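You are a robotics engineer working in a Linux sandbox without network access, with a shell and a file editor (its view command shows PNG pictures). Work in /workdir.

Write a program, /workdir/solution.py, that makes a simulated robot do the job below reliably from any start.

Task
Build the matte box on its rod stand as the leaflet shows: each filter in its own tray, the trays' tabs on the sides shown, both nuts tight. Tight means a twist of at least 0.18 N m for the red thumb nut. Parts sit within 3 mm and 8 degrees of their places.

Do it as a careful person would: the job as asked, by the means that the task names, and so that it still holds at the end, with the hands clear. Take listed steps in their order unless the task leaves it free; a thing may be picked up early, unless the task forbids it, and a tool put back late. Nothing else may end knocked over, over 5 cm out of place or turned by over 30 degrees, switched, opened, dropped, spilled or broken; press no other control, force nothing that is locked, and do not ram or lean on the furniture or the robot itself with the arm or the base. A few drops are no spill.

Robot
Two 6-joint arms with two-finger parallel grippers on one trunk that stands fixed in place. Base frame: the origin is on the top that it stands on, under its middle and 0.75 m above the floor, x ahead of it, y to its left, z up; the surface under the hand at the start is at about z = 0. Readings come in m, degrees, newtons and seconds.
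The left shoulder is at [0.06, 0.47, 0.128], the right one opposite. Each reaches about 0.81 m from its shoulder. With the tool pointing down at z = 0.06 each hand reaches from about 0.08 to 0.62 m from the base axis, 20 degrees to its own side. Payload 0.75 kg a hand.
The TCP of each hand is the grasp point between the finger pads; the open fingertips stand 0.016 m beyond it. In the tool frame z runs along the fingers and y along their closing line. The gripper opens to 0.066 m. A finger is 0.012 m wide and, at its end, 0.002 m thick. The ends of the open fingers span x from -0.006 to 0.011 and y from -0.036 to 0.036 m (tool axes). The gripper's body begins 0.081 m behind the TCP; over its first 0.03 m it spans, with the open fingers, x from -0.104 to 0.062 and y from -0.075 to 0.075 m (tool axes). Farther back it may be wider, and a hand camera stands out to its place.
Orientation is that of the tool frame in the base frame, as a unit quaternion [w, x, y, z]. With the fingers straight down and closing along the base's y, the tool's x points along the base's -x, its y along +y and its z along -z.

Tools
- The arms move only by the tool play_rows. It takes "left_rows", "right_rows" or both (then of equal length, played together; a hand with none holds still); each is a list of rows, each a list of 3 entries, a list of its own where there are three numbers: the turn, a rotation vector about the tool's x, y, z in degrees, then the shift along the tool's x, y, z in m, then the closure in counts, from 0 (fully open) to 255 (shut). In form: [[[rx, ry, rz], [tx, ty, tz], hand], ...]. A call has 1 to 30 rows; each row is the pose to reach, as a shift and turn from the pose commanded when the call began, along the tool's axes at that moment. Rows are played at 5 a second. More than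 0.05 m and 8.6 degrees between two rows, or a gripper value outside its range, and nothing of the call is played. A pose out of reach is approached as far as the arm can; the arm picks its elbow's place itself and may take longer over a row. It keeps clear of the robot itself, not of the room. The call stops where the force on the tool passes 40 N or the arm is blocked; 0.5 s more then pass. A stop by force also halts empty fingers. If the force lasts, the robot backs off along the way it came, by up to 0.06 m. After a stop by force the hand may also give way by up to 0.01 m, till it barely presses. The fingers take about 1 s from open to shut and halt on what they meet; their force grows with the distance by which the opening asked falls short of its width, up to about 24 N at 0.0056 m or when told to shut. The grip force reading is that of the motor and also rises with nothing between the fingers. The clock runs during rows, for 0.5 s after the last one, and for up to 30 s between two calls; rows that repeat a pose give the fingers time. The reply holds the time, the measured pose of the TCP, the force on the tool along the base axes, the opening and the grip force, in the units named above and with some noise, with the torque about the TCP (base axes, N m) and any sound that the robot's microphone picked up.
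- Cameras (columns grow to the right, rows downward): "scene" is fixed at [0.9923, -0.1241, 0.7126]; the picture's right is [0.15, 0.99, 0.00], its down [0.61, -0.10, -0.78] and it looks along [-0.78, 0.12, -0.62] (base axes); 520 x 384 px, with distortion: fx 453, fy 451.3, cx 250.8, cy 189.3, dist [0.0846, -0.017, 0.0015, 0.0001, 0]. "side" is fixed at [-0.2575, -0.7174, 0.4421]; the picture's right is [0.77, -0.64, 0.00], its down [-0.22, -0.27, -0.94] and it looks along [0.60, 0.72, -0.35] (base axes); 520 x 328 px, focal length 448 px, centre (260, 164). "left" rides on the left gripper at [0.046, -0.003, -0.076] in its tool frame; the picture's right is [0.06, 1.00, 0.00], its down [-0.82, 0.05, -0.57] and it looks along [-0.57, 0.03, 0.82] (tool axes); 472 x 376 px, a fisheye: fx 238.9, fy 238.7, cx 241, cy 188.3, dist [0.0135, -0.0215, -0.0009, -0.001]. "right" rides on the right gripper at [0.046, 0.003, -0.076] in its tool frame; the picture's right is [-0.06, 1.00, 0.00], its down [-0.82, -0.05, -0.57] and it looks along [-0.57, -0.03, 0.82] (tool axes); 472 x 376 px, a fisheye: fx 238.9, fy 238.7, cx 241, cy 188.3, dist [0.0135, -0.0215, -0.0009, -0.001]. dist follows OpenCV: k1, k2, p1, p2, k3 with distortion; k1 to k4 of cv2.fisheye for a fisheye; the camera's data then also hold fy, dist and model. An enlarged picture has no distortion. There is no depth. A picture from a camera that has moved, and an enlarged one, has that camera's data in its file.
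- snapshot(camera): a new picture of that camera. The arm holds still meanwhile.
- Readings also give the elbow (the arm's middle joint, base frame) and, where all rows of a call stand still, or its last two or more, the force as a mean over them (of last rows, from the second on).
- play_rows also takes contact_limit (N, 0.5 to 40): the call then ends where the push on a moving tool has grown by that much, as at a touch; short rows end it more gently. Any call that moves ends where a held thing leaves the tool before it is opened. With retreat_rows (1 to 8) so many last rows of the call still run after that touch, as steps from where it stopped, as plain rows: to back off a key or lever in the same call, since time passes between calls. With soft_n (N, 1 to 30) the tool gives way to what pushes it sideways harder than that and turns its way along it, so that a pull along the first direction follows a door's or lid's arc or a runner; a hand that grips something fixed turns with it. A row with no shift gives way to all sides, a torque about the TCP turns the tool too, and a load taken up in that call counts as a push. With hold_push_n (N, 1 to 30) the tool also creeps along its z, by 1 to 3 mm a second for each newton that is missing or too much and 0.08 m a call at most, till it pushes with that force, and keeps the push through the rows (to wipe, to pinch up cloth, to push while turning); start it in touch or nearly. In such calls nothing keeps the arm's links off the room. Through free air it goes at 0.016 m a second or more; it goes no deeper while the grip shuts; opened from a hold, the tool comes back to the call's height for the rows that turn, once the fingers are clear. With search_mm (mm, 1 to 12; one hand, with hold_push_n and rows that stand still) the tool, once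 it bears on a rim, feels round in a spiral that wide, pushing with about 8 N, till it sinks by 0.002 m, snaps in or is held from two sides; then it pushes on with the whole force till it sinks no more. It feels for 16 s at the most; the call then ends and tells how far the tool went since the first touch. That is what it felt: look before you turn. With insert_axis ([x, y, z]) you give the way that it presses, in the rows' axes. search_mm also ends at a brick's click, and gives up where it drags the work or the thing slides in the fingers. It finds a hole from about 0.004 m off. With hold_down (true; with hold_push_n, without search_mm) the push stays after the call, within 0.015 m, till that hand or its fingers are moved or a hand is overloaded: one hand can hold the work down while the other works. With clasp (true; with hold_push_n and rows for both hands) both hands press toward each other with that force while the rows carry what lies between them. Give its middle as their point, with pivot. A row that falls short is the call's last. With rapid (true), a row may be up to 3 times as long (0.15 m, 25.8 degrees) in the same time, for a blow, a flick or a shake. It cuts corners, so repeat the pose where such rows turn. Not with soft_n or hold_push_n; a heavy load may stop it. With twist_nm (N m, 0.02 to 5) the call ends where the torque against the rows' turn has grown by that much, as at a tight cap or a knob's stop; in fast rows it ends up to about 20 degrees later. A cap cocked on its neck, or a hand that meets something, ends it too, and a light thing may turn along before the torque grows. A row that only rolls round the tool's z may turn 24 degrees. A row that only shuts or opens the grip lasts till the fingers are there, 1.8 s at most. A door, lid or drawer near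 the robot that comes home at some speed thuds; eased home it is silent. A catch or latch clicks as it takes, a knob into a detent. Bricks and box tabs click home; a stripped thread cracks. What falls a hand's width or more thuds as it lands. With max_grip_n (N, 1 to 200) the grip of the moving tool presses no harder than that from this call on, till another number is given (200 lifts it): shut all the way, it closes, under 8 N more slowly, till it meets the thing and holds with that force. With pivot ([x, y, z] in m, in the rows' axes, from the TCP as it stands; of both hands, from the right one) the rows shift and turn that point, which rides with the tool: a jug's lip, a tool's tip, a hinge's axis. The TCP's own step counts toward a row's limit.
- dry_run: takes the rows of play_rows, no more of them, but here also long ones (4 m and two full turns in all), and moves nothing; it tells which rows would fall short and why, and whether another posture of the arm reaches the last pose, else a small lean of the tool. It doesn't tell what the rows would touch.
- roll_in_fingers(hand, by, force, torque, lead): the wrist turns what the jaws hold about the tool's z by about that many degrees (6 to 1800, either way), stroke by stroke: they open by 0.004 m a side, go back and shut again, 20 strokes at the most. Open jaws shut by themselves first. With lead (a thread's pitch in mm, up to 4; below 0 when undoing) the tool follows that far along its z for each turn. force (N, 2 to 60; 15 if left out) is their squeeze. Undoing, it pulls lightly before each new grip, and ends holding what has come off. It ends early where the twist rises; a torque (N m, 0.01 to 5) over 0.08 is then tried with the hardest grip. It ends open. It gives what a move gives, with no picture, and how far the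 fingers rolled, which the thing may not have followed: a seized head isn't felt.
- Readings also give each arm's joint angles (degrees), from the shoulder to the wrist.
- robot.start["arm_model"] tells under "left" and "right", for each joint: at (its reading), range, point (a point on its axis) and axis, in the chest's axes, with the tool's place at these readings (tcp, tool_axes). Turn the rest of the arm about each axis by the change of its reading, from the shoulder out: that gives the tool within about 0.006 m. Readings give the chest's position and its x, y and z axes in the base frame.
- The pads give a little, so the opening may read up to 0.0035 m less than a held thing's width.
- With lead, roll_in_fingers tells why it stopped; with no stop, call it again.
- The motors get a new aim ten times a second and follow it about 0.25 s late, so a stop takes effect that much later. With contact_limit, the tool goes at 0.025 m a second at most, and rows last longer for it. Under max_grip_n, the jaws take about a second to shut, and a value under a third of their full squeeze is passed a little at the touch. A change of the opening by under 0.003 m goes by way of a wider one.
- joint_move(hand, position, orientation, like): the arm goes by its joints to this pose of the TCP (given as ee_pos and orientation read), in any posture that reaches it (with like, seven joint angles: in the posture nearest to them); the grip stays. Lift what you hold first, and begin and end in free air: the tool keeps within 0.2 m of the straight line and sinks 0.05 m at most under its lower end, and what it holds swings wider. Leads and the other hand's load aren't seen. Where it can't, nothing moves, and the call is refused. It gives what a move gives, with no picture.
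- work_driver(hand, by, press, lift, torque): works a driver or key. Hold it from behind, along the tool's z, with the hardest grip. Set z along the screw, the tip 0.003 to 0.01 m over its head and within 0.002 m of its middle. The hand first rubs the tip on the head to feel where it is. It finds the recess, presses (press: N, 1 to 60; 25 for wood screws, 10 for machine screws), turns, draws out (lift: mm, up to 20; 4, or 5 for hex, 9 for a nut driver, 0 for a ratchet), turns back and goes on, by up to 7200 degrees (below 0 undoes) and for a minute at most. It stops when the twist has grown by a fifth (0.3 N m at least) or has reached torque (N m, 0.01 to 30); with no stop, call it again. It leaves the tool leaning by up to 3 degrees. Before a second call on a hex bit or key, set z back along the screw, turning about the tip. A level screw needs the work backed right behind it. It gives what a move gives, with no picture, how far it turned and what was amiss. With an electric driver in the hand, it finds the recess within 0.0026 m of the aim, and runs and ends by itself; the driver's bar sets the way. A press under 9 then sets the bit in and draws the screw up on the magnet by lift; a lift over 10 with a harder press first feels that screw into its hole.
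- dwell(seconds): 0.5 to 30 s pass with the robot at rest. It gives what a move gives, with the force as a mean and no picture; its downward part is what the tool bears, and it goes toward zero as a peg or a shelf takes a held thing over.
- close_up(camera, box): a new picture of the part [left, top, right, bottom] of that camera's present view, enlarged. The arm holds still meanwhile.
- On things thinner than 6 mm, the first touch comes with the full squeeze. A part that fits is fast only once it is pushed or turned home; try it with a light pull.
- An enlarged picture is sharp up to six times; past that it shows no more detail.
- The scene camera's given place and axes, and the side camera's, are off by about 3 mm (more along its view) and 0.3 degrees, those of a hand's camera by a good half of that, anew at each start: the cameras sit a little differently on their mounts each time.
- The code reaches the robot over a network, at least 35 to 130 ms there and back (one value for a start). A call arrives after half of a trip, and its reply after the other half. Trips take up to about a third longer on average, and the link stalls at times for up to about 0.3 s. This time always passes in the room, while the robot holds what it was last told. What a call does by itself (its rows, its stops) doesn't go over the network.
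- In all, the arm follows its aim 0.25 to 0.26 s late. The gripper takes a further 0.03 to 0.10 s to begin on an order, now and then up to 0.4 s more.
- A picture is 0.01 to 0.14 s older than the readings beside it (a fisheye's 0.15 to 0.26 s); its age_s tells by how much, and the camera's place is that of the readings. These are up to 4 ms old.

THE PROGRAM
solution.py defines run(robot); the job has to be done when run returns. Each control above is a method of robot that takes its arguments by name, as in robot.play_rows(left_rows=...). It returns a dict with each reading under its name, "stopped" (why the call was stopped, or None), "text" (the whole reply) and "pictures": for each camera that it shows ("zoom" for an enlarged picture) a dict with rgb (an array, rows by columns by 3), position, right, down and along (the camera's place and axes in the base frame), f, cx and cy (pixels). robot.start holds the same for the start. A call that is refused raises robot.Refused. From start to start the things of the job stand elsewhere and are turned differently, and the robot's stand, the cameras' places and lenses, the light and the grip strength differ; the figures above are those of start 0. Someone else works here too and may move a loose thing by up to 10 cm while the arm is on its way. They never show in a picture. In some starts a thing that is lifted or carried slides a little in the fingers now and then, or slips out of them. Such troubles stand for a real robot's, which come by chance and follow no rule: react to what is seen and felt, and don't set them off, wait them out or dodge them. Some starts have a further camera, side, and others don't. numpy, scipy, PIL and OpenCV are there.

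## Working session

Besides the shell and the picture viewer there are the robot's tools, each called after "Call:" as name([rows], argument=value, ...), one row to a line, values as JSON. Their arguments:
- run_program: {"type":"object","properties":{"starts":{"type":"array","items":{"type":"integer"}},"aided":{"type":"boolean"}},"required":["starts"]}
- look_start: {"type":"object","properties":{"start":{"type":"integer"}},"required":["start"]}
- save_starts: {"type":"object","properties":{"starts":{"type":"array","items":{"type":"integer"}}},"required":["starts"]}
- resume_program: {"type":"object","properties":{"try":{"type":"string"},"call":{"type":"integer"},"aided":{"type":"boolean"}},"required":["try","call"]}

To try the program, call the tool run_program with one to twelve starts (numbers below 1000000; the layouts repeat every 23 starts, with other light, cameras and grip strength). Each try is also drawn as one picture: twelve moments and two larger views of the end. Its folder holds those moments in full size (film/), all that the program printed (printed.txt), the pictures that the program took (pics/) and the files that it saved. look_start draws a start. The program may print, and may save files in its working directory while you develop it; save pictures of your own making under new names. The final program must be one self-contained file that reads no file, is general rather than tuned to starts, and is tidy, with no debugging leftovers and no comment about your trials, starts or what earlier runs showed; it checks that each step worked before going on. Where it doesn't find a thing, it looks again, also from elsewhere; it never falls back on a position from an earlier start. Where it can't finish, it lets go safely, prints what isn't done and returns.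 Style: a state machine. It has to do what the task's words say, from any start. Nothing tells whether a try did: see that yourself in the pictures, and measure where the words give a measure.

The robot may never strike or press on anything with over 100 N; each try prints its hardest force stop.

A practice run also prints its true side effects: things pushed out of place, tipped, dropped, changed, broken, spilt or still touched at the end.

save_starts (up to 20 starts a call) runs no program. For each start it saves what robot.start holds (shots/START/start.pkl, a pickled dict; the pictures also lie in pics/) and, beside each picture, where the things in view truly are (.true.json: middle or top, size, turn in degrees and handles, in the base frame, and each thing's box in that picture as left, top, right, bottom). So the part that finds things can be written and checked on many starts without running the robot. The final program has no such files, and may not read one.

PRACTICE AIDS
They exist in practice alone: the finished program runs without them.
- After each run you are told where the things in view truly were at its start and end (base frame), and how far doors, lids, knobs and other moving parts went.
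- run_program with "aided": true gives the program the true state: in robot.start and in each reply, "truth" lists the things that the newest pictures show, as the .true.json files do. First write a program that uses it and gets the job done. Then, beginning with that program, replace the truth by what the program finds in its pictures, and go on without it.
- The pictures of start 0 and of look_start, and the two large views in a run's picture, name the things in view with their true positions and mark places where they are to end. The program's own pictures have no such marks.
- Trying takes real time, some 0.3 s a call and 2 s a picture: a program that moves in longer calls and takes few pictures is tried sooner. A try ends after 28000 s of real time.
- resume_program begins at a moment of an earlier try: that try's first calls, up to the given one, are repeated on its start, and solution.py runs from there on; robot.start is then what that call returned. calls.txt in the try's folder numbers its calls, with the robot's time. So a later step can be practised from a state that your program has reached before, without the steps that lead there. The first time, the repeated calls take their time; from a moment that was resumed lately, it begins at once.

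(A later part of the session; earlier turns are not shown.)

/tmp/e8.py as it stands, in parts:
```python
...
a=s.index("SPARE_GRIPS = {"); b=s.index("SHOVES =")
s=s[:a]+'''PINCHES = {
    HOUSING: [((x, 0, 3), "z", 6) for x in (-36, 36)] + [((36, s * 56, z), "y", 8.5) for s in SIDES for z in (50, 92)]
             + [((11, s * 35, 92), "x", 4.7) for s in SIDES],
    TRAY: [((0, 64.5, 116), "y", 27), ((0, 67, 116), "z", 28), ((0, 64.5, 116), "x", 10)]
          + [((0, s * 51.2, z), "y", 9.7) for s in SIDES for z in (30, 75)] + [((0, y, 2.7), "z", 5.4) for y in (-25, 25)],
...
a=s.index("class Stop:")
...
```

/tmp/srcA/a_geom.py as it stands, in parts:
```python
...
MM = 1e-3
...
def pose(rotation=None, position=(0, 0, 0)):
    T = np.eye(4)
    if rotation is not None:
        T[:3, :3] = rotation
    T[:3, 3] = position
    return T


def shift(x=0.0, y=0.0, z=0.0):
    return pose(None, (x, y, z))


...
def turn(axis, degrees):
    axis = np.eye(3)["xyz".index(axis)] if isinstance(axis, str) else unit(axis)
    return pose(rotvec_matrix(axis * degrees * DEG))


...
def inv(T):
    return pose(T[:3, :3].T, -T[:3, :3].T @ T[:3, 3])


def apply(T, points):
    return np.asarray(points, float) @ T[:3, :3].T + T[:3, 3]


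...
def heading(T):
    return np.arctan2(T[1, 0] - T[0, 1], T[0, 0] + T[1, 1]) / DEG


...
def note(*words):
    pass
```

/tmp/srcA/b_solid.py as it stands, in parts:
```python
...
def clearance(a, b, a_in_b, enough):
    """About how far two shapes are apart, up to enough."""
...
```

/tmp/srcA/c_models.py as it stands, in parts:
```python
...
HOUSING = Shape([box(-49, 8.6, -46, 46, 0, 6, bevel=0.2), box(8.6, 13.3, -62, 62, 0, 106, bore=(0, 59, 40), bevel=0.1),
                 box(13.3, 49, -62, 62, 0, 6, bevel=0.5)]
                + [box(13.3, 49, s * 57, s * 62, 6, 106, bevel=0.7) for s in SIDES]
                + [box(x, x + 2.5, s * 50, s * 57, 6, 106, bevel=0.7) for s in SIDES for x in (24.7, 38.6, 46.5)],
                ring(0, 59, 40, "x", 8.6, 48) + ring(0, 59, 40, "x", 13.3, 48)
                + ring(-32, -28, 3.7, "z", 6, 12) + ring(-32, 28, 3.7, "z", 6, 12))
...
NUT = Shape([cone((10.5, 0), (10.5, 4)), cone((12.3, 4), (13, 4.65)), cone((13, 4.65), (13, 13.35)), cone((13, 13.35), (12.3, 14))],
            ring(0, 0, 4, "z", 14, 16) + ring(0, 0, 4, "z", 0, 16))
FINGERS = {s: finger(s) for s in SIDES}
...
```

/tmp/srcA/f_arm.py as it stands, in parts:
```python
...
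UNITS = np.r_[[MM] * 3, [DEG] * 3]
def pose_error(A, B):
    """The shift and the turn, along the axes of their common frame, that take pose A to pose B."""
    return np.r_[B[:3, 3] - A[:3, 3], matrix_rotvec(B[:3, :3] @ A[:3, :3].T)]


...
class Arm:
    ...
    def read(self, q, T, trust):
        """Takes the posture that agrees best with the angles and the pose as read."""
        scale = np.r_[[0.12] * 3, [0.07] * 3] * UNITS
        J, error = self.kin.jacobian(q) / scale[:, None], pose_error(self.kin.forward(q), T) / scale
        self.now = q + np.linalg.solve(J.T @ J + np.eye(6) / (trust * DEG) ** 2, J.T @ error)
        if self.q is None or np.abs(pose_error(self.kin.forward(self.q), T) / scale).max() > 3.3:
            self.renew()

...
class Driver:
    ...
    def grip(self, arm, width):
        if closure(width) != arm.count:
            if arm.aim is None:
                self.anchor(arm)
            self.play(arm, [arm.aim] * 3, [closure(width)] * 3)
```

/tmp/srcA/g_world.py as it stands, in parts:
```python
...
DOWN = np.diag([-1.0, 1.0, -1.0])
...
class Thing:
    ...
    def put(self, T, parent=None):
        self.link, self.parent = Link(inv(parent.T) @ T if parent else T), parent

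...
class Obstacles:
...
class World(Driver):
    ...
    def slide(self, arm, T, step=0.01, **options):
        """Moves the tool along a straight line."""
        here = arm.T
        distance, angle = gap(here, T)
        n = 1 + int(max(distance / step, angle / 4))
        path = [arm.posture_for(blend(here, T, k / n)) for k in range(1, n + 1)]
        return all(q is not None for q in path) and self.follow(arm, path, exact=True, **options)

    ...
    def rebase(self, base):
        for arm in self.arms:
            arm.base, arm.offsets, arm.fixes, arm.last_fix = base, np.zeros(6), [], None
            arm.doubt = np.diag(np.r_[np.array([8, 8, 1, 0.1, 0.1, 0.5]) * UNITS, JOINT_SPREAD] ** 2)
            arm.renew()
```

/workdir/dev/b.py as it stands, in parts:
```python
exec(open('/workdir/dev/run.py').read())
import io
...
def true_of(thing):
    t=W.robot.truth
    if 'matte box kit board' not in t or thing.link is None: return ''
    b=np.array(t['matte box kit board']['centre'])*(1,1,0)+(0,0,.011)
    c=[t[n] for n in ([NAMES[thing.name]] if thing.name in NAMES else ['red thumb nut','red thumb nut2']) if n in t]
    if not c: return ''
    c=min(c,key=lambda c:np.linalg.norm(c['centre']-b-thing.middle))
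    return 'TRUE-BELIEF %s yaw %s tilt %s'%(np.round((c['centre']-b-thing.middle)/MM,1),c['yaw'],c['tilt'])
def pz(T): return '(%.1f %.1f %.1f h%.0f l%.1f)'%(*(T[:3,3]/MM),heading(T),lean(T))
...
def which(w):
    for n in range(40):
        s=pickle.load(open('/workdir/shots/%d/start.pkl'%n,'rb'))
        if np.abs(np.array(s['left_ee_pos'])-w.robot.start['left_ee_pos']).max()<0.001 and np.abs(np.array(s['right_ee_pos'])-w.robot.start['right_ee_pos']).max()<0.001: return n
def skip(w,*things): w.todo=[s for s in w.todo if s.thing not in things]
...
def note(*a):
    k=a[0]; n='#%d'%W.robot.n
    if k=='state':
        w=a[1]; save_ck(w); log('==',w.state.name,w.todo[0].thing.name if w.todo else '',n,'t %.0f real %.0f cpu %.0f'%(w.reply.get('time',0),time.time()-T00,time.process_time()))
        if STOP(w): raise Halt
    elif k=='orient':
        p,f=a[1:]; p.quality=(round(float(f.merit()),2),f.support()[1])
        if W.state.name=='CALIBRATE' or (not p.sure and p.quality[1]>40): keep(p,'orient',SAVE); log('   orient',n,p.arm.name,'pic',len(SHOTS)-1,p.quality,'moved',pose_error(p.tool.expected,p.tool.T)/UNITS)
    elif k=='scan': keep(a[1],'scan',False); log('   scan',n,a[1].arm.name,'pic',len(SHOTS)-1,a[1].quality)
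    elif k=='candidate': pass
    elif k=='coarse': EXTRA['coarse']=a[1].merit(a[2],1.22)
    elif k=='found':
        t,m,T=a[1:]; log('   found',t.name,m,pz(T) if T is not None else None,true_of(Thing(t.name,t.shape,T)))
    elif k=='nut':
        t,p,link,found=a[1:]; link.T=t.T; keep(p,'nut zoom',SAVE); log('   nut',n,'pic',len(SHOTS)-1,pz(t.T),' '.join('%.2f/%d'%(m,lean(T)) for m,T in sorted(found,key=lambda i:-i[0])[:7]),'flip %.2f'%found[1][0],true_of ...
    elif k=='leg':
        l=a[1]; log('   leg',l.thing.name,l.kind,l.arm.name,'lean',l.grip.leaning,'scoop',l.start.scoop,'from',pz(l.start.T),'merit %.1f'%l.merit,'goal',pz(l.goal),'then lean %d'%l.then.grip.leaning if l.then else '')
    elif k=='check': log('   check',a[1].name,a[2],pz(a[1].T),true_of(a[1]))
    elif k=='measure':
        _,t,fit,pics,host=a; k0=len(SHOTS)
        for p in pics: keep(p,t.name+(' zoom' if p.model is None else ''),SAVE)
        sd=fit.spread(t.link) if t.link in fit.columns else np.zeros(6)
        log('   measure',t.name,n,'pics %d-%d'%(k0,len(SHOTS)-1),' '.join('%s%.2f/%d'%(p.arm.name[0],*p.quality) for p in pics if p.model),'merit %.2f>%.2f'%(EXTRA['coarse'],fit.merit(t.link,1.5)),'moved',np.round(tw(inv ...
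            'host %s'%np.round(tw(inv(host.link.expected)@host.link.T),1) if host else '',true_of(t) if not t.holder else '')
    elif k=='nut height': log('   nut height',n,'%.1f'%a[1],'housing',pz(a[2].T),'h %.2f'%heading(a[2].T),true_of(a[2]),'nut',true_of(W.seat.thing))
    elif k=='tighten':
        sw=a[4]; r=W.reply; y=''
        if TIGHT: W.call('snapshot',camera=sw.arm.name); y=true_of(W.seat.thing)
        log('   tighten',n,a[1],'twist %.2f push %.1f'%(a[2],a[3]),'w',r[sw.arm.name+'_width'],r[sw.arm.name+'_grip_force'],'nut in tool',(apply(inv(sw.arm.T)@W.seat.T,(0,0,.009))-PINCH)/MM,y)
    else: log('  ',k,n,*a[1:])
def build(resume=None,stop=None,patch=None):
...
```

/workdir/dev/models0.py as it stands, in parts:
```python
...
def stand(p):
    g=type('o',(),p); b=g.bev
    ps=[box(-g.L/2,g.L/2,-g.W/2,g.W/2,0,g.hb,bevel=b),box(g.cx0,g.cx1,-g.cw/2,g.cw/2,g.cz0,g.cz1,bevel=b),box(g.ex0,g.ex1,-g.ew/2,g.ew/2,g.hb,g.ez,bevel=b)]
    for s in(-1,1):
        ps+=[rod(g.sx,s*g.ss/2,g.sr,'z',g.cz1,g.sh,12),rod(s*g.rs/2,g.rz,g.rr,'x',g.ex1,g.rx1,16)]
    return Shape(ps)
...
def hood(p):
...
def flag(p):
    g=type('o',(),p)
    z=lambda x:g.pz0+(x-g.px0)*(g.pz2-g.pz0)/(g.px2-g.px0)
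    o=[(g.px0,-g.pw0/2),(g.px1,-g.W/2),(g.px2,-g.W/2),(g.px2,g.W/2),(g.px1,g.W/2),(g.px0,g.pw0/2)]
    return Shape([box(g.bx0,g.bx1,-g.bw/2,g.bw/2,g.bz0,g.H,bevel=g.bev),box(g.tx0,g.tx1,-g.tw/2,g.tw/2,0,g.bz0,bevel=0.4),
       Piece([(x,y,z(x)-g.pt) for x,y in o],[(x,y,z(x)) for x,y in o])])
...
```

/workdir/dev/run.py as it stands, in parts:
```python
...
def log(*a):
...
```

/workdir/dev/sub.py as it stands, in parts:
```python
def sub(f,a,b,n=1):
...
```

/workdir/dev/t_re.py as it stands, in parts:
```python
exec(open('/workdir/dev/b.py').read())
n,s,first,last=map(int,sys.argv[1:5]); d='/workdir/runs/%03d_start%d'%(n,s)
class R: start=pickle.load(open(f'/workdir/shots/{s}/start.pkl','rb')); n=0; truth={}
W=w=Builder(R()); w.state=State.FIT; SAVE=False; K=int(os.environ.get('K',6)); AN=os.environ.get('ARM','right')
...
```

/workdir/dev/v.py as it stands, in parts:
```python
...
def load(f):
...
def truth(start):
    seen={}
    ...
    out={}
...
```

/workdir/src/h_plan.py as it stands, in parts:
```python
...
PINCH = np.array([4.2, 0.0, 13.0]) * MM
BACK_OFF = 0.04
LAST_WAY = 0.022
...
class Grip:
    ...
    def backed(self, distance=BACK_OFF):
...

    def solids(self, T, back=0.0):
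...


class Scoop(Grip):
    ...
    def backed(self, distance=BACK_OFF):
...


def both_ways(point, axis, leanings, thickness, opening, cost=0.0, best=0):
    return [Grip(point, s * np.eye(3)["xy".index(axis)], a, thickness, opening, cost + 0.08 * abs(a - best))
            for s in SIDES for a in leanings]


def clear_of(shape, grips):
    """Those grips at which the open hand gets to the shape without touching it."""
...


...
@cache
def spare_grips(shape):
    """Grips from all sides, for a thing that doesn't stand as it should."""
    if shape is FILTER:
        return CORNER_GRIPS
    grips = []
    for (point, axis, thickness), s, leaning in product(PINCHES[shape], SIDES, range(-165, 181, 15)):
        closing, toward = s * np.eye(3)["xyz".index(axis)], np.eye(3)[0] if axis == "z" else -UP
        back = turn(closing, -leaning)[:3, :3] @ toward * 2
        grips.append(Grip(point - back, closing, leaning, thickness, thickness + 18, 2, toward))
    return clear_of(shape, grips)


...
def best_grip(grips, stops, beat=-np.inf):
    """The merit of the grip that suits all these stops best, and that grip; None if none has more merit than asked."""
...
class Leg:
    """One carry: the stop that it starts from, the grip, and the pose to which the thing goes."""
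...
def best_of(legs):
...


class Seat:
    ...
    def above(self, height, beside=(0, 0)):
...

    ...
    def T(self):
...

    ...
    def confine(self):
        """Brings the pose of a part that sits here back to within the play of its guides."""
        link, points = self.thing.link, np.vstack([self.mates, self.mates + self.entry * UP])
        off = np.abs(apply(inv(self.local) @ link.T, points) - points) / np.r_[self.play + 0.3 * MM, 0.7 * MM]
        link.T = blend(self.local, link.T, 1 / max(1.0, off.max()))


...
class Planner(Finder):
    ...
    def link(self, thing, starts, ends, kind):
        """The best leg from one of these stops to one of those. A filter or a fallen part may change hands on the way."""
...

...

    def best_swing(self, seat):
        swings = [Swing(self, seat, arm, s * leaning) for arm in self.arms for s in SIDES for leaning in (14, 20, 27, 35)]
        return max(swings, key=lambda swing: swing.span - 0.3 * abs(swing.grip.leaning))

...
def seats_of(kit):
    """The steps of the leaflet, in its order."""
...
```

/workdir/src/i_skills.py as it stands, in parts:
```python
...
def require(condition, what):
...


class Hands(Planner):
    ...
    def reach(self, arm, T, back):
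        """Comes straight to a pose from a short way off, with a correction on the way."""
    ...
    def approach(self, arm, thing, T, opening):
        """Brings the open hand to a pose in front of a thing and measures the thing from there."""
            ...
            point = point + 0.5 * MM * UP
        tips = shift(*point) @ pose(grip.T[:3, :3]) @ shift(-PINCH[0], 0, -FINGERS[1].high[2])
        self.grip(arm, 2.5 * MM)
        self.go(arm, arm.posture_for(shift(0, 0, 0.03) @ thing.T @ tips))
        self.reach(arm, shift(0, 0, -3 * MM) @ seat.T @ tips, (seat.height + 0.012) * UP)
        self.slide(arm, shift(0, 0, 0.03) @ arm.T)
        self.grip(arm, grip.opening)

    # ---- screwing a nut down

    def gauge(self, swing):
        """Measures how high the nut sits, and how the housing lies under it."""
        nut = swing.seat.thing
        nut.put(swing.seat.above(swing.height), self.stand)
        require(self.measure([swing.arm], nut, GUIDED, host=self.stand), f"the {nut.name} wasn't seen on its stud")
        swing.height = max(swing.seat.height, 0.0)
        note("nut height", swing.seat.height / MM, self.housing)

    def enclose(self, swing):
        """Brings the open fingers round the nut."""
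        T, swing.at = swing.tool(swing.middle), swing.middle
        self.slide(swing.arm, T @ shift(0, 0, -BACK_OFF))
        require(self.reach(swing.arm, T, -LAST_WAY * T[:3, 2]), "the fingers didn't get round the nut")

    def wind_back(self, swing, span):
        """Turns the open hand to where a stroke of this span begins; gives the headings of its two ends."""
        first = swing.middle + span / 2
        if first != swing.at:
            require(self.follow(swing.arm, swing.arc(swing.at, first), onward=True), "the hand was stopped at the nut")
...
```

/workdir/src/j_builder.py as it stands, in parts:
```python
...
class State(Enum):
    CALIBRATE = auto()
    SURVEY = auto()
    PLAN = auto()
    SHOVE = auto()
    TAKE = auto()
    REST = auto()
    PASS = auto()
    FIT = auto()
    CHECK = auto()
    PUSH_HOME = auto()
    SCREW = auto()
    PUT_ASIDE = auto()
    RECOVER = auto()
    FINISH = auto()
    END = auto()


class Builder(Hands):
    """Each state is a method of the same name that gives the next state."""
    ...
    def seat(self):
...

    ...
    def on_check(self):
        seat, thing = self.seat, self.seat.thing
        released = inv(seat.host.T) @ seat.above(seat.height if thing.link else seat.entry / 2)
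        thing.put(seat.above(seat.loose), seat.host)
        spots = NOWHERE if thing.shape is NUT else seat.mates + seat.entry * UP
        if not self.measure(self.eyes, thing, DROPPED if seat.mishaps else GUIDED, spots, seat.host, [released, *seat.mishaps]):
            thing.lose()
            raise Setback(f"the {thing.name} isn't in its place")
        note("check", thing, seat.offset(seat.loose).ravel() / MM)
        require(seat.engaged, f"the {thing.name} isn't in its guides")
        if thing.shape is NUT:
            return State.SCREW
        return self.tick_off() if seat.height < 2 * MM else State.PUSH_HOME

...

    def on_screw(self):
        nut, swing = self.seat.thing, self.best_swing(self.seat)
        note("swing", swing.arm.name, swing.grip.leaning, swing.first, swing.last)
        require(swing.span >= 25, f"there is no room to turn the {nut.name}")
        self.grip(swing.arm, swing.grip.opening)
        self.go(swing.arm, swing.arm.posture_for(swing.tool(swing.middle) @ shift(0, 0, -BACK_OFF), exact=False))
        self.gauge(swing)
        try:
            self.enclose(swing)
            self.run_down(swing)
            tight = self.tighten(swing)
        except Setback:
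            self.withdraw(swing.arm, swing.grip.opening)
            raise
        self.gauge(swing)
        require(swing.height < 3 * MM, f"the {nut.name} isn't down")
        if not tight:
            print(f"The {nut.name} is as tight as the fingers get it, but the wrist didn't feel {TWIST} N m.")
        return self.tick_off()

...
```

```bash
cd /workdir && cat start0/pics/000_scene.json | head -c 600; echo; python3 - <<'EOF'
import json,glob
for f in sorted(glob.glob('/workdir/shots/0/pics/*true.json'))[:1]:
    print(json.dumps(json.load(open(f)))[:2500])
EOF
ls runs/038_start56 | head -20; for d in runs/03[1-5]_start*; do grep -E "nut height" $d/log.txt 2>/dev/null | sed -E 's/.*h (-?[0-9.]+) TRUE-BELIEF \[[^]]*\] yaw (-?[0-9.]+).*nut.*/\1|\2/' | tr '\n' ' ' | sed "s#^#$d #"; echo; done | grep .
```

```text
{"position": [0.9923, -0.1241, 0.7126], "right": [0.1541, 0.9881, 0.0], "down": [0.6125, -0.0955, -0.7847], "along": [-0.7753, 0.1209, -0.6199], "f": 453.0, "cx": 250.8, "cy": 189.3, "fy": 451.3, "dist": [0.0846, -0.017, 0.0015, 0.0001, 0], "model": "radial", "age_s": 0.081}
{"time_s": 0.0, "things": [{"name": "filter housing", "centre": [0.484, 0.279, 0.064], "size": [0.098, 0.124, 0.106], "yaw": -92.0, "tilt": 0, "foot_top_z": [0.011, 0.117], "box": [266, 156, 327, 264]}, {"name": "blue filter tray", "centre": [0.256, 0.08, 0.076], "size": [0.01, 0.134, 0.13], "yaw": -90.0, "tilt": 0, "foot_top_z": [0.011, 0.141], "box": [108, -27, 192, 123]}, {"name": "yellow filter tray", "centre": [0.234, 0.138, 0.076], "size": [0.01, 0.134, 0.13], "yaw": 90.0, "tilt": 0, "foot_top_z": [0.011, 0.141], "box": [177, -56, 228, 91]}, {"name": "grey square filter", "centre": [0.245, 0.242, 0.061], "size": [0.004, 0.1, 0.1], "yaw": -90.0, "tilt": 0, "foot_top_z": [0.011, 0.111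], "box": [286, -15, 348, 93]}, {"name": "orange square filter", "centre": [0.245, 0.192, 0.061], "size": [0.004, 0.1, 0.1], "yaw": -90.0, "tilt": 0, "foot_top_z": [0.011, 0.111], "box": [254, -19, 281, 85]}, {"name": "lens hood", "centre": [0.156, -0.339, 0.072], "size": [0.064, 0.156, 0.122], "yaw": -105.0, "tilt": 0, "foot_top_z": [0.011, 0.133], "box": [-5, 54, 5, 73]}, {"name": "top flag", "centre": [0.415, -0.342, 0.035], "size": [0.09, 0.15, 0.048], "yaw": -90.0, "tilt": 0, "foot_top_z": [0.011, 0.059], "box": [-20, 119, 25, 176]}, {"name": "red thumb nut", "centre": [0.385, -0.092, 0.018], "size": [0.026, 0.026, 0.014], "yaw": -67.0, "tilt": 0, "foot_top_z": [0.011, 0.025], "box": [75, 126, 90, 144]}, {"name": "red thumb nut", "centre": [0.169, -0.033, 0.018], "size": [0.026, 0.026, 0.014], "yaw": 107.0, "tilt": 0, "foot_top_z": [0.011, 0.025], "box": [83, -16, 113, 12]}, {"name": "rod stand", "centre": [0.295, -0.075, 0.042], "size": [0.21, 0.1, 0.061], "yaw": -90.0, "tilt": 0, "foot_top_z": [0.011, 0.072], "box": [20, 31, 151, 131]}, {"name": "matte box kit board", "centre": [0.405, -0.07, 0.024], "size": [0.68, 0.52, 0.048], "yaw": -90.0, "tilt": 0, "foot_top_z": [0.0, 0.048], "box": [-22, -36, 352, 251]}, {"name": "matte box leaflet", "centre": [0.566, -0.07, 0.144], "size": [0.42, 0.193, 0.265], "yaw": -90.0, "tilt": 0, "foot_top_z": [0.011, 0.276], "box": [38, 178, 225, 376]}]}
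calls.txt
ck0000.pkl
ck0014.pkl
ck0024.pkl
ck0030.pkl
ck0039.pkl
ck0047.pkl
ck0057.pkl
ck0084.pkl
ck0089.pkl
ck0102.pkl
ck0150.pkl
ck0154.pkl
ck0217.pkl
ck0227.pkl
ck0295.pkl
ck0299.pkl
ck0375.pkl
ck0385.pkl
ck0414.pkl
runs/031_start11 -90.16|-90.0 -89.54|-90.0 -89.39|-89.0 -89.57|-89.0 
runs/031_start14 -89.51|-90.0 -89.41|-90.0 -89.58|-90.0 -89.56|-90.0 -89.89|-90.0 -89.67|-90.0 -89.77|-90.0 -89.93|-90.0 -89.69|-90.0 -89.84|-90.0 
runs/031_start5 -89.99|-90.0 -89.40|-90.0 -89.10|-90.0 -89.63|-90.0 -89.86|-90.0 -89.54|-90.0 -89.64|-90.0 -89.62|-90.0 -89.57|-90.0 -89.55|-90.0 -89.48|-90.0 -89.63|-90.0 -89.77|-90.0 -89.35|-90.0 
runs/031_start8 -89.90|-90.0 -90.51|-90.0 -90.29|-90.0 -90.12|-90.0 -90.17|-90.0 -90.02|-90.0 -89.96|-90.0 -89.73|-90.0 -90.00|-90.0 -89.80|-90.0 
runs/032_start49 -90.12|-90.0 -89.67|-90.0 -89.55|-90.0 -90.00|-90.0 -89.96|-90.0 -90.08|-90.0 -89.78|-90.0 -89.99|-90.0 
runs/032_start55 -89.65|-90.0 -90.19|-90.0 -90.14|-90.0 -90.16|-90.0 -90.04|-90.0 -89.80|-90.0 -89.60|-90.0 -89.73|-90.0 
runs/032_start57 -90.55|-90.0 -89.72|-90.0 -89.81|-90.0 -90.06|-90.0 -89.26|-90.0 -89.55|-90.0 -89.26|-90.0 -88.93|-90.0 
runs/032_start65 -90.50|-90.0 -90.35|-90.0 -89.97|-90.0 -90.26|-90.0 -90.16|-90.0 -90.17|-90.0 -90.17|-90.0 -90.38|-90.0 
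```

```bash
cd /workdir && python3 - <<'EOF'
import sys; sys.path.insert(0,'/workdir/dev')
from sub import sub
sub('h_plan.py','np.r_[self.play + 0.3 * MM, 0.7 * MM]','np.r_[self.play + 0.7 * MM, MM]')
sub('h_plan.py','''def both_ways(''','''class Nudge(Grip):
    """A way to set the shut fingertips just behind the foot of the housing's wall."""

    def __init__(self, azimuth, leaning, roll):
        R = turn("z", azimuth) @ turn("y", -leaning) @ pose(DOWN) @ turn("z", roll)
        super().__init__((0, 0, 0), R[:3, 1], 0, 0, 2.5, 0.03 * (abs(azimuth) + abs(leaning - 45)), R[:3, 2])
        tips = apply(self.T, FINGERS[1].points[FINGERS[1].points[:, 2] > PINCH[2]])
        self.T = shift(4 * MM - tips[:, 0].max(), 0, 10 * MM - tips[:, 2].min()) @ self.T


def both_ways(''')
sub('h_plan.py','''

@cache
def spare_grips''','''NUDGES = clear_of(HOUSING, [Nudge(*angles) for angles in product((0, 25, -25), (35, 45, 55), range(0, 360, 45))])


@cache
def spare_grips''')
sub('h_plan.py','''    def best_swing(''','''    def best_nudge(self):
        stops = self.stops(self.housing, self.housing.T, 0.0)
        return best_of(Leg(merit, stop, nudge) for stop in stops for merit, nudge in [best_grip(NUDGES, [stop])])

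    def best_swing(''')
sub('i_skills.py','''    # ---- screwing a nut down
''','''    # ---- screwing a nut down

    def nudge(self, arm, way):
        """Pushes the housing forward till both of its holes bear on their studs, which sets it square to the stand."""
        housing, start = self.housing, self.housing.T @ way.T
        self.grip(arm, way.opening)
        require(self.reach(arm, start, -LAST_WAY * start[:3, 2]), "the fingers didn't get behind the housing")
        self.slide(arm, housing.seat.above(0, (10 * MM, 0)) @ way.T, step=0.002)
        note("nudged", pose_error(arm.T, housing.seat.above(0, (10 * MM, 0)) @ way.T) / UNITS, self.reply[arm.name + "_ft_force"])
        housing.put(housing.seat.above(0, (0.5 * MM, 0)), self.stand)
        self.slide(arm, start)
        self.slide(arm, start @ shift(0, 0, -BACK_OFF))
''')
sub('j_builder.py','''    SCREW = auto()
''','''    SQUARE = auto()
    SCREW = auto()
''')
sub('j_builder.py','''        if thing.shape is NUT:
            return State.SCREW
''','''        if thing.shape is NUT:
            return State.SCREW if any(nut.seat for nut in self.nuts) else State.SQUARE
''')
sub('j_builder.py','''    def on_screw(self):
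''','''    def on_square(self):
        housing, leg = self.housing, self.best_nudge()
        for attempt in range(3 if leg.grip else 0):
            self.approach(leg.arm, housing, housing.T @ leg.grip.backed(), leg.grip.opening)
            note("square", leg.arm.name, leg.merit, housing)
            if attempt and abs(heading(housing.link.T)) < 1:
                break
            self.nudge(leg.arm, leg.grip)
        return State.SCREW

    def on_screw(self):
''')
s=open('/workdir/dev/b.py').read()
s=s.replace("    elif k=='tighten':","    elif k=='square': log('   square',n,a[1],'%.1f'%a[2],pz(a[3].T),'h %.2f rel %.2f'%(heading(a[3].T),heading(a[3].link.T)),true_of(a[3]))\n    elif k=='tighten':")
open('/workdir/dev/b.py','w').write(s)
EOF
cat > dev/t_nudge.py <<'EOF'
exec(open('/workdir/dev/b.py').read())
print(len(NUDGES))
for s in range(0,23):
    class R: start=pickle.load(open(f'/workdir/shots/{s}/start.pkl','rb')); n=0; truth={}
    W=w=Builder(R()); t=truth(s); b=t['matte box kit board']['centre']; w.rebase(inv(shift(b[0],b[1],0.011)))
    seats=seats_of(w); w.hood.last_seen=w.flag.last_seen=np.zeros(3)
    seats[0].thing.put(seats[0].T,w.stand); seats[1].thing.put(seats[1].above(0.007),w.stand)
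    t0=time.time(); l=w.best_nudge(); print(s,b,l.arm.name,round(l.merit,1),l.grip.way.round(2),l.grip.T[:3,1].round(2),'room %.1f'%(1000*Obstacles([(HOUSING,shift(0,0,1))]).clearance(l.grip.solids(shift(0,0,1)))),
      'body %.1f'%(1000*Obstacles([(HOUSING,shift(0,0,1))]).clearance(l.grip.solids(shift(0.006,0,1))[2:])),round(time.time()-t0,1))
EOF
timeout 300 python3 dev/t_nudge.py; grep -n "def heading" -A4 src/a_geom.py; grep -n "def skip" -A22 dev/b.py
```

```text
72
0 [0.405, -0.07, 0.024] left 14.7 [ 0.57  0.   -0.82] [0.58 0.71 0.41] room 4.1 body 16.5 0.1
1 [0.405, -0.07, 0.024] left 14.7 [ 0.57  0.   -0.82] [0.58 0.71 0.41] room 4.1 body 16.5 0.1
2 [0.455, -0.12, 0.024] left 14.7 [ 0.57  0.   -0.82] [0.58 0.71 0.41] room 4.1 body 16.5 0.1
3 [0.355, -0.02, 0.024] left 14.7 [ 0.57  0.   -0.82] [0.58 0.71 0.41] room 4.1 body 16.5 0.0
4 [0.455, -0.12, 0.024] left 14.7 [ 0.57  0.   -0.82] [0.58 0.71 0.41] room 4.1 body 16.5 0.1
5 [0.355, -0.07, 0.024] left 14.7 [ 0.57  0.   -0.82] [0.58 0.71 0.41] room 4.1 body 16.5 0.0
6 [0.405, -0.07, 0.024] left 14.7 [ 0.57  0.   -0.82] [0.58 0.71 0.41] room 4.1 body 16.5 0.0
7 [0.355, -0.02, 0.024] left 14.7 [ 0.57  0.   -0.82] [0.58 0.71 0.41] room 4.1 body 16.5 0.0
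8 [0.455, -0.12, 0.024] left 14.7 [ 0.57  0.   -0.82] [0.58 0.71 0.41] room 4.1 body 16.5 0.1
9 [0.455, -0.12, 0.024] left 14.7 [ 0.57  0.   -0.82] [0.58 0.71 0.41] room 4.1 body 16.5 0.1
10 [0.405, -0.07, 0.024] left 14.7 [ 0.57  0.   -0.82] [0.58 0.71 0.41] room 4.1 body 16.5 0.0
11 [0.405, -0.07, 0.024] left 14.7 [ 0.57  0.   -0.82] [0.58 0.71 0.41] room 4.1 body 16.5 0.1
12 [0.355, -0.07, 0.024] left 14.7 [ 0.57  0.   -0.82] [0.58 0.71 0.41] room 4.1 body 16.5 0.0
13 [0.405, -0.07, 0.024] left 14.7 [ 0.57  0.   -0.82] [0.58 0.71 0.41] room 4.1 body 16.5 0.0
14 [0.455, -0.12, 0.024] left 14.7 [ 0.57  0.   -0.82] [0.58 0.71 0.41] room 4.1 body 16.5 0.1
15 [0.405, -0.07, 0.024] left 14.7 [ 0.57  0.   -0.82] [0.58 0.71 0.41] room 4.1 body 16.5 0.0
16 [0.455, -0.07, 0.024] left 14.7 [ 0.57  0.   -0.82] [0.58 0.71 0.41] room 4.1 body 16.5 0.1
17 [0.405, -0.07, 0.024] left 14.7 [ 0.57  0.   -0.82] [0.58 0.71 0.41] room 4.1 body 16.5 0.0
18 [0.405, -0.07, 0.024] left 14.7 [ 0.57  0.   -0.82] [0.58 0.71 0.41] room 4.1 body 16.5 0.0
19 [0.405, -0.07, 0.024] left 14.7 [ 0.57  0.   -0.82] [0.58 0.71 0.41] room 4.1 body 16.5 0.0
20 [0.355, -0.07, 0.024] left 14.7 [ 0.57  0.   -0.82] [0.58 0.71 0.41] room 4.1 body 16.5 0.0
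21 [0.405, -0.07, 0.024] left 14.7 [ 0.57  0.   -0.82] [0.58 0.71 0.41] room 4.1 body 16.5 0.1
22 [0.355, -0.07, 0.024] left 14.7 [ 0.57  0.   -0.82] [0.58 0.71 0.41] room 4.1 body 16.5 0.1
92:def heading(T):
93-    return np.arctan2(T[1, 0] - T[0, 1], T[0, 0] + T[1, 1]) / DEG
94-
95-
96-def lean(T):
39:def skip(w,*things): w.todo=[s for s in w.todo if s.thing not in things]
40-class Halt(BaseException): pass
41-SAVE=True; T00=time.time()
42-def note(*a):
43-    k=a[0]; n='#%d'%W.robot.n
44-    if k=='state':
45-        w=a[1]; save_ck(w); log('==',w.state.name,w.todo[0].thing.name if w.todo else '',n,'t %.0f real %.0f cpu %.0f'%(w.reply.get('time',0),time.time()-T00,time.process_time()))
46-        if STOP(w): raise Halt
47-    elif k=='orient':
48-        p,f=a[1:]; p.quality=(round(float(f.merit()),2),f.support()[1])
49-        if W.state.name=='CALIBRATE' or (not p.sure and p.quality[1]>40): keep(p,'orient',SAVE); log('   orient',n,p.arm.name,'pic',len(SHOTS)-1,p.quality,'moved',pose_error(p.tool.expected,p.tool.T)/UNITS)
50-    elif k=='scan': keep(a[1],'scan',False); log('   scan',n,a[1].arm.name,'pic',len(SHOTS)-1,a[1].quality)
51-    elif k=='candidate': pass
52-    elif k=='coarse': EXTRA['coarse']=a[1].merit(a[2],1.22)
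53-    elif k=='found':
54-        t,m,T=a[1:]; log('   found',t.name,m,pz(T) if T is not None else None,true_of(Thing(t.name,t.shape,T)))
55-    elif k=='nut':
56-        t,p,link,found=a[1:]; link.T=t.T; keep(p,'nut zoom',SAVE); log('   nut',n,'pic',len(SHOTS)-1,pz(t.T),' '.join('%.2f/%d'%(m,lean(T)) for m,T in sorted(found,key=lambda i:-i[0])[:7]),'flip %.2f'%found[1][0],true_of(t))
57-    elif k=='leg':
58-        l=a[1]; log('   leg',l.thing.name,l.kind,l.arm.name,'lean',l.grip.leaning,'scoop',l.start.scoop,'from',pz(l.start.T),'merit %.1f'%l.merit,'goal',pz(l.goal),'then lean %d'%l.then.grip.leaning if l.then else '')
59-    elif k=='check': log('   check',a[1].name,a[2],pz(a[1].T),true_of(a[1]))
60-    elif k=='measure':
61-        _,t,fit,pics,host=a; k0=len(SHOTS)
```

```bash
cd /workdir && python3 build.py && cp solution.py old/sol_0039.py && cat > solution.py <<'EOF'
exec(open('/workdir/dev/b.py').read())
def patch(w):
    real=Builder.on_square
    def skewed(w):
        import copy
        leg=w.best_nudge(); way=copy.copy(leg.grip)
        y=-0.047 if w.seat.local[1,3]>0 else 0.047
        way.T=shift(0,y,0.002)@way.T
        if w.robot.start['left_ee_pos'][0]>0:
            w.approach(leg.arm,w.housing,w.housing.T@way.backed(),way.opening)
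            note('square','before skew',0,w.housing)
            w.nudge(leg.arm,way)
        return real(w)
    Builder.on_square=skewed
run=build(patch=patch,stop=lambda w:len(w.todo)<=7)
EOF
```

```text
2745 lines
```

Call:
run_program(starts=[56,67,72,71], aided=true)

```text
start 56: the program ran to its end; ended at 706 s after 255 calls; force stops 0; side effects: none; picture: runs/039_start56/film.png
truly, at the start (base frame, m): filter housing middle [0.378, 0.267, 0.064], turned -83.0 degrees; blue filter tray middle [0.256, 0.08, 0.076], turned -90.0 degrees; yellow filter tray middle [0.234, 0.138, 0.076], turned 90.0 degrees; grey square filter middle [0.245, 0.242, 0.061], turned -90.0 degrees; orange square filter middle [0.245, 0.192, 0.061], turned -90.0 degrees; lens hood middle [0.21, -0.297, 0.072], turned -112.0 degrees; top flag middle [0.422, -0.44, 0.012], turned -30.0 degrees; red thumb nut middle [0.198, -0.01, 0.018], turned -109.0 degrees; red thumb nut middle [0.392, -0.08, 0.018], turned 39.0 degrees; rod stand middle [0.295, -0.075, 0.042], turned -90.0 degrees; matte box kit board middle [0.405, -0.07, 0.024], turned -90.0 degrees; matte box leaflet middle [0.566, -0.07, 0.144], turned -90.0 degrees
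truly, at the end (base frame, m): filter housing middle [0.294, -0.058, 0.104], turned -90.0 degrees; blue filter tray middle [0.256, 0.08, 0.076], turned -90.0 degrees; yellow filter tray middle [0.234, 0.138, 0.076], turned 90.0 degrees; grey square filter middle [0.245, 0.242, 0.061], turned -90.0 degrees; orange square filter middle [0.245, 0.192, 0.061], turned -90.0 degrees; lens hood middle [0.21, -0.297, 0.072], turned -112.0 degrees; top flag middle [0.422, -0.441, 0.012], turned -29.0 degrees; red thumb nut middle [0.198, -0.01, 0.018], turned -109.0 degrees; red thumb nut middle [0.323, -0.025, 0.064], turned 113.0 degrees; rod stand middle [0.295, -0.075, 0.042], turned -90.0 degrees; matte box kit board middle [0.405, -0.07, 0.024], turned -90.0 degrees; matte box leaflet middle [0.566, -0.07, 0.144], turned -90.0 degrees

start 67: the program ran to its end; ended at 601 s after 222 calls; force stops 0; side effects: none; picture: runs/039_start67/film.png
truly, at the start (base frame, m): filter housing middle [0.453, 0.247, 0.064], turned 62.0 degrees; blue filter tray middle [0.256, 0.08, 0.076], turned -90.0 degrees; yellow filter tray middle [0.234, 0.138, 0.076], turned 90.0 degrees; grey square filter middle [0.245, 0.242, 0.061], turned -90.0 degrees; orange square filter middle [0.245, 0.192, 0.061], turned -90.0 degrees; lens hood middle [0.173, -0.287, 0.072], turned -7.0 degrees; top flag middle [0.383, -0.405, 0.025], turned 33.0 degrees; red thumb nut middle [0.403, -0.04, 0.018], turned -30.0 degrees; red thumb nut middle [0.425, -0.152, 0.018], turned 34.0 degrees; rod stand middle [0.295, -0.075, 0.042], turned -90.0 degrees; matte box kit board middle [0.405, -0.07, 0.024], turned -90.0 degrees; matte box leaflet middle [0.566, -0.07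, 0.144], turned -90.0 degrees
truly, at the end (base frame, m): filter housing middle [0.294, -0.058, 0.104], turned -90.0 degrees; blue filter tray middle [0.256, 0.08, 0.076], turned -90.0 degrees; yellow filter tray middle [0.234, 0.138, 0.076], turned 90.0 degrees; grey square filter middle [0.245, 0.242, 0.061], turned -90.0 degrees; orange square filter middle [0.245, 0.192, 0.061], turned -90.0 degrees; lens hood middle [0.173, -0.287, 0.072], turned -7.0 degrees; top flag middle [0.383, -0.407, 0.024], turned 33.0 degrees; red thumb nut middle [0.403, -0.04, 0.018], turned -30.0 degrees; red thumb nut middle [0.323, -0.025, 0.064], turned -171.0 degrees; rod stand middle [0.295, -0.075, 0.042], turned -90.0 degrees; matte box kit board middle [0.405, -0.07, 0.024], turned -90.0 degrees; matte box leaflet middle [0.566, -0.07, 0.144], turned -90.0 degrees

start 72: the program ran to its end; ended at 656 s after 233 calls; force stops 0; side effects: none; picture: runs/039_start72/film.png
truly, at the start (base frame, m): filter housing middle [0.429, 0.28, 0.064], turned -80.0 degrees; blue filter tray middle [0.206, 0.13, 0.076], turned -90.0 degrees; yellow filter tray middle [0.184, 0.188, 0.076], turned 90.0 degrees; grey square filter middle [0.195, 0.292, 0.061], turned -90.0 degrees; orange square filter middle [0.195, 0.242, 0.061], turned -90.0 degrees; lens hood middle [0.074, -0.238, 0.067], turned 33.0 degrees; top flag middle [0.346, -0.391, 0.009], turned -114.0 degrees; red thumb nut middle [0.161, -0.023, 0.018], turned -130.0 degrees; red thumb nut middle [0.216, -0.173, 0.018], turned 95.0 degrees; matte box leaflet middle [0.516, -0.02, 0.144], turned -90.0 degrees; matte box kit board middle [0.355, -0.02, 0.024], turned -90.0 degrees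; rod stand middle [0.245, -0.025, 0.042], turned -90.0 degrees
truly, at the end (base frame, m): filter housing middle [0.246, -0.008, 0.104], turned -90.0 degrees; blue filter tray middle [0.206, 0.13, 0.076], turned -90.0 degrees; yellow filter tray middle [0.184, 0.188, 0.076], turned 90.0 degrees; grey square filter middle [0.195, 0.292, 0.061], turned -90.0 degrees; orange square filter middle [0.195, 0.242, 0.061], turned -90.0 degrees; lens hood middle [0.073, -0.238, 0.067], turned 33.0 degrees; top flag middle [0.346, -0.391, 0.009], turned -114.0 degrees; red thumb nut middle [0.156, 0.06, 0.018], turned 139.0 degrees; red thumb nut middle [0.273, 0.025, 0.064], turned 65.0 degrees; rod stand middle [0.245, -0.025, 0.042], turned -90.0 degrees; matte box kit board middle [0.355, -0.02, 0.024], turned -90.0 degrees; matte box leaflet middle [0.516, -0.02, 0.144], turned -90.0 degrees

start 71: the program ran to its end; ended at 707 s after 265 calls; force stops 0; side effects: none; picture: runs/039_start71/film.png
truly, at the start (base frame, m): filter housing middle [0.456, 0.271, 0.059], turned -81.0 degrees; blue filter tray middle [0.306, 0.03, 0.076], turned -90.0 degrees; yellow filter tray middle [0.284, 0.088, 0.076], turned 90.0 degrees; grey square filter middle [0.295, 0.192, 0.061], turned -90.0 degrees; orange square filter middle [0.295, 0.142, 0.061], turned -90.0 degrees; lens hood middle [0.156, -0.272, 0.069], turned -126.0 degrees; top flag middle [0.366, -0.379, 0.018], turned -48.0 degrees; red thumb nut middle [0.236, -0.377, 0.018], turned -173.0 degrees; red thumb nut middle [0.439, -0.108, 0.018], turned 33.0 degrees; rod stand middle [0.345, -0.125, 0.042], turned -90.0 degrees; matte box kit board middle [0.455, -0.12, 0.024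], turned -90.0 degrees; matte box leaflet middle [0.616, -0.12, 0.144], turned -90.0 degrees
truly, at the end (base frame, m): filter housing middle [0.345, -0.107, 0.104], turned -90.0 degrees; blue filter tray middle [0.306, 0.03, 0.076], turned -90.0 degrees; yellow filter tray middle [0.284, 0.088, 0.076], turned 90.0 degrees; grey square filter middle [0.295, 0.192, 0.061], turned -90.0 degrees; orange square filter middle [0.295, 0.142, 0.061], turned -90.0 degrees; lens hood middle [0.155, -0.272, 0.069], turned -126.0 degrees; top flag middle [0.366, -0.38, 0.018], turned -48.0 degrees; red thumb nut middle [0.236, -0.377, 0.018], turned -173.0 degrees; red thumb nut middle [0.373, -0.075, 0.064], turned 142.0 degrees; rod stand middle [0.345, -0.125, 0.042], turned -90.0 degrees; matte box kit board middle [0.455, -0.12, 0.024], turned -90.0 degrees; matte box leaflet middle [0.616, -0.12, 0.144], turned -90.0 degrees
```

```bash
cd /workdir && cp old/sol_0036.py solution.py; for d in $(ls -d runs/*_start* | tail -4); do echo "-- $d"; grep -E "SETBACK|Trace|Error|END|STOPPED" $d/log.txt | grep -v "torque grew" | cut -c1-150; grep -E "check housing|nut height|square|nudged" $d/log.txt | sed -E 's/TRUE-BELIEF//g; s/tilt [0-9.]+//g' | cut -c1-130; done
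```

```text
-- runs/039_start56
   SETBACK #101 TAKE the fingers missed the first nut
END real 993 s, robot 705 s, calls 255
   check housing [-0.38  0.7   0.39 -0.82  0.7   0.29] (-109.3 13.5 40.4 h-90 l0.1)  [ 0.2 -0.5 -0.4] yaw -90.0 
   square #168 before skew 0.0 (-110.2 12.0 40.3 h-92 l0.2) h -91.63 rel -1.76  [ 0.4  1.  -0.3] yaw -92.0 
   nudged #172 [-4.47 -6.72  2.55 -0.72 -0.05 -0.33] [-3.0, 13.6, 1.4]
   square #179 left 14.7 (-109.4 12.6 40.4 h-88 l0.1) h -88.44 rel 1.42  [-0.6  0.5 -0.4] yaw -88.0 
   nudged #183 [-2.53 -7.78  0.73 -1.08 -0.5  -0.31] [-6.7, 16.5, 1.6]
   square #189 left 14.7 (-110.1 12.1 40.6 h-90 l0.3) h -89.78 rel 0.08  [-0.8  0.1 -0.6] yaw -90.0 
   nut height #194 6.9 housing (-111.0 11.9 40.6 h-90 l0.2) h -89.90  [ 0.2 -0.  -0.6] yaw -90.0  nut  [ 0.1 -0.1 -0.9] yaw -139.0
   nut height #216 3.4 housing (-110.8 11.3 40.5 h-89 l0.5) h -89.35  [-0.   0.3 -0.5] yaw -90.0  nut  [ 0.5 -0.1 -1.4] yaw -43.0 
   nut height #230 0.8 housing (-110.8 11.4 40.5 h-89 l0.5) h -89.30  [-0.2  0.2 -0.5] yaw -90.0  nut  [ 0.3 -0.2 -0.8] yaw 124.0 
   nut height #255 0.8 housing (-110.8 11.6 40.5 h-90 l0.4) h -89.58  [-0.2 -0.  -0.5] yaw -90.0  nut  [ 0.2 -0.1 -0.8] yaw 113.0 
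-- runs/039_start67
END real 883 s, robot 600 s, calls 222
   check housing [-0.09 -0.03  0.15 -0.62 -0.03  0.11] (-109.8 13.4 40.1 h-89 l0.0)  [-0.2  0.5 -0.1] yaw -90.0 
   square #136 before skew 0.0 (-109.4 13.3 40.2 h-90 l0.1) h -89.64 rel 0.30  [-0.7  0.6 -0.2] yaw -90.0 
   nudged #140 [-3.13 -7.87  3.63 -1.34  0.25  0.  ] [-0.7, 12.0, 1.3]
   square #146 left 14.7 (-109.2 12.5 40.2 h-88 l0.2) h -88.14 rel 1.80  [-1.   0.5 -0.2] yaw -88.0 
   nudged #150 [-2.42 -8.5   1.91 -1.36 -0.53 -0.03] [-3.7, 14.0, 4.2]
   square #157 left 14.7 (-109.9 11.7 40.2 h-90 l0.2) h -89.93 rel 0.01  [-1.3  0.3 -0.2] yaw -90.0 
   nut height #161 6.9 housing (-110.2 11.6 40.2 h-90 l0.2) h -89.97  [-1.   0.3 -0.2] yaw -90.0  nut  [-0.5 -0.2 -0.9] yaw -144.0
   nut height #183 2.8 housing (-110.5 11.3 40.2 h-89 l0.4) h -89.34  [-0.6  0.4 -0.2] yaw -90.0  nut  [ 0.6 -0.8 -0.8] yaw -36.0 
   nut height #195 0.6 housing (-110.5 11.4 40.2 h-90 l0.4) h -89.68  [-0.6  0.3 -0.2] yaw -90.0  nut  [ 0.  -0.2 -0.6] yaw -152.0
   nut height #222 0.5 housing (-110.3 11.7 40.2 h-90 l0.5) h -89.79  [-0.8 -0.1 -0.2] yaw -90.0  nut  [-0.2 -0.3 -0.5] yaw -171.0
-- runs/039_start71
END real 978 s, robot 706 s, calls 265
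   check housing [ 0.05  0.61  0.78 -0.17  0.61  0.57] (-109.4 12.9 40.7 h-90 l0.2)  [ 0.2  0.1 -0.7] yaw -90.0 
   square #175 before skew 0.0 (-110.0 11.8 40.1 h-90 l0.2) h -89.86 rel 0.24  [ 1.1  1.1 -0.1] yaw -90.0 
   nudged #179 [-4.69 -7.39  2.99 -1.11  0.05  0.05] [-4.9, 12.9, -0.3]
   square #186 left 14.7 (-109.0 13.0 40.1 h-89 l0.1) h -88.80 rel 1.30  [ 0.1 -0.  -0.1] yaw -88.0 
   nudged #190 [-5.24 -8.18  0.99 -1.23 -0.52 -0.33] [-5.1, 15.0, 0.7]
   square #196 left 14.7 (-110.0 12.5 40.0 h-90 l0.2) h -89.91 rel 0.19  [ 0.2  0.5 -0. ] yaw -90.0 
   nut height #201 6.9 housing (-109.2 12.7 40.1 h-89 l0.2) h -89.26  [-0.7  0.4 -0.1] yaw -90.0  nut  [-0.6 -0.3 -0.9] yaw 164.0 
   nut height #227 2.7 housing (-110.0 12.2 40.1 h-90 l0.2) h -89.77  [ 0.2  0.9 -0.1] yaw -90.0  nut  [-0.1 -0.3 -0.7] yaw -115.0
   nut height #240 0.3 housing (-110.6 12.2 40.2 h-90 l0.2) h -89.93  [ 0.7  1.  -0.2] yaw -90.0  nut  [ 0.3  0.4 -0.3] yaw -153.0
   nut height #265 1.1 housing (-110.4 12.2 40.2 h-90 l0.3) h -89.79  [ 0.5  0.9 -0.2] yaw -90.0  nut  [ 0.2  0.5 -1.1] yaw 142.0 
-- runs/039_start72
END real 939 s, robot 655 s, calls 233
   check housing [-0.37  0.7   0.41  0.08  0.7   0.29] (-109.0 13.3 39.8 h-91 l1.1)  [-0.1 -0.3  0.3] yaw -90.0 
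   square #138 before skew 0.0 (-109.0 11.8 40.2 h-91 l0.1) h -90.53 rel -0.48  [-0.1  0.1 -0.2] yaw -90.0 
   nudged #142 [-2.35 -5.62  2.19 -0.94  0.11 -0.03] [-0.1, 9.0, 3.5]
   square #149 left 14.7 (-108.0 12.4 40.0 h-88 l0.1) h -88.31 rel 1.75  [-0.1  0.6  0. ] yaw -88.0 
   nudged #153 [-1.38 -6.48  0.46 -0.78 -0.48 -0.37] [-4.5, 13.8, 2.1]
   square #159 left 14.7 (-108.8 11.8 40.0 h-90 l0.1) h -89.83 rel 0.23  [-0.2  0.1 -0. ] yaw -90.0 
   nut height #164 6.1 housing (-108.2 12.4 40.0 h-90 l0.3) h -90.04  [-0.8 -0.6 -0. ] yaw -90.0  nut  [-1.1 -0.4 -0.1] yaw 90.0 
   nut height #183 2.7 housing (-108.6 11.5 40.1 h-89 l0.5) h -89.47  [-0.4  0.  -0.1] yaw -90.0  nut  [0.8 0.  0.3] yaw 93.0 
   nut height #195 1.2 housing (-109.0 11.5 40.1 h-89 l0.6) h -89.35  [ 0.1  0.  -0.1] yaw -90.0  nut  [ 0.4 -0.3 -0.2] yaw -25.0 
   nut height #233 0.6 housing (-108.9 11.6 40.1 h-90 l0.5) h -90.13  [-0.1 -0.1 -0.1] yaw -90.0  nut  [-0.5 -0.1 -0.6] yaw 65.0 
```

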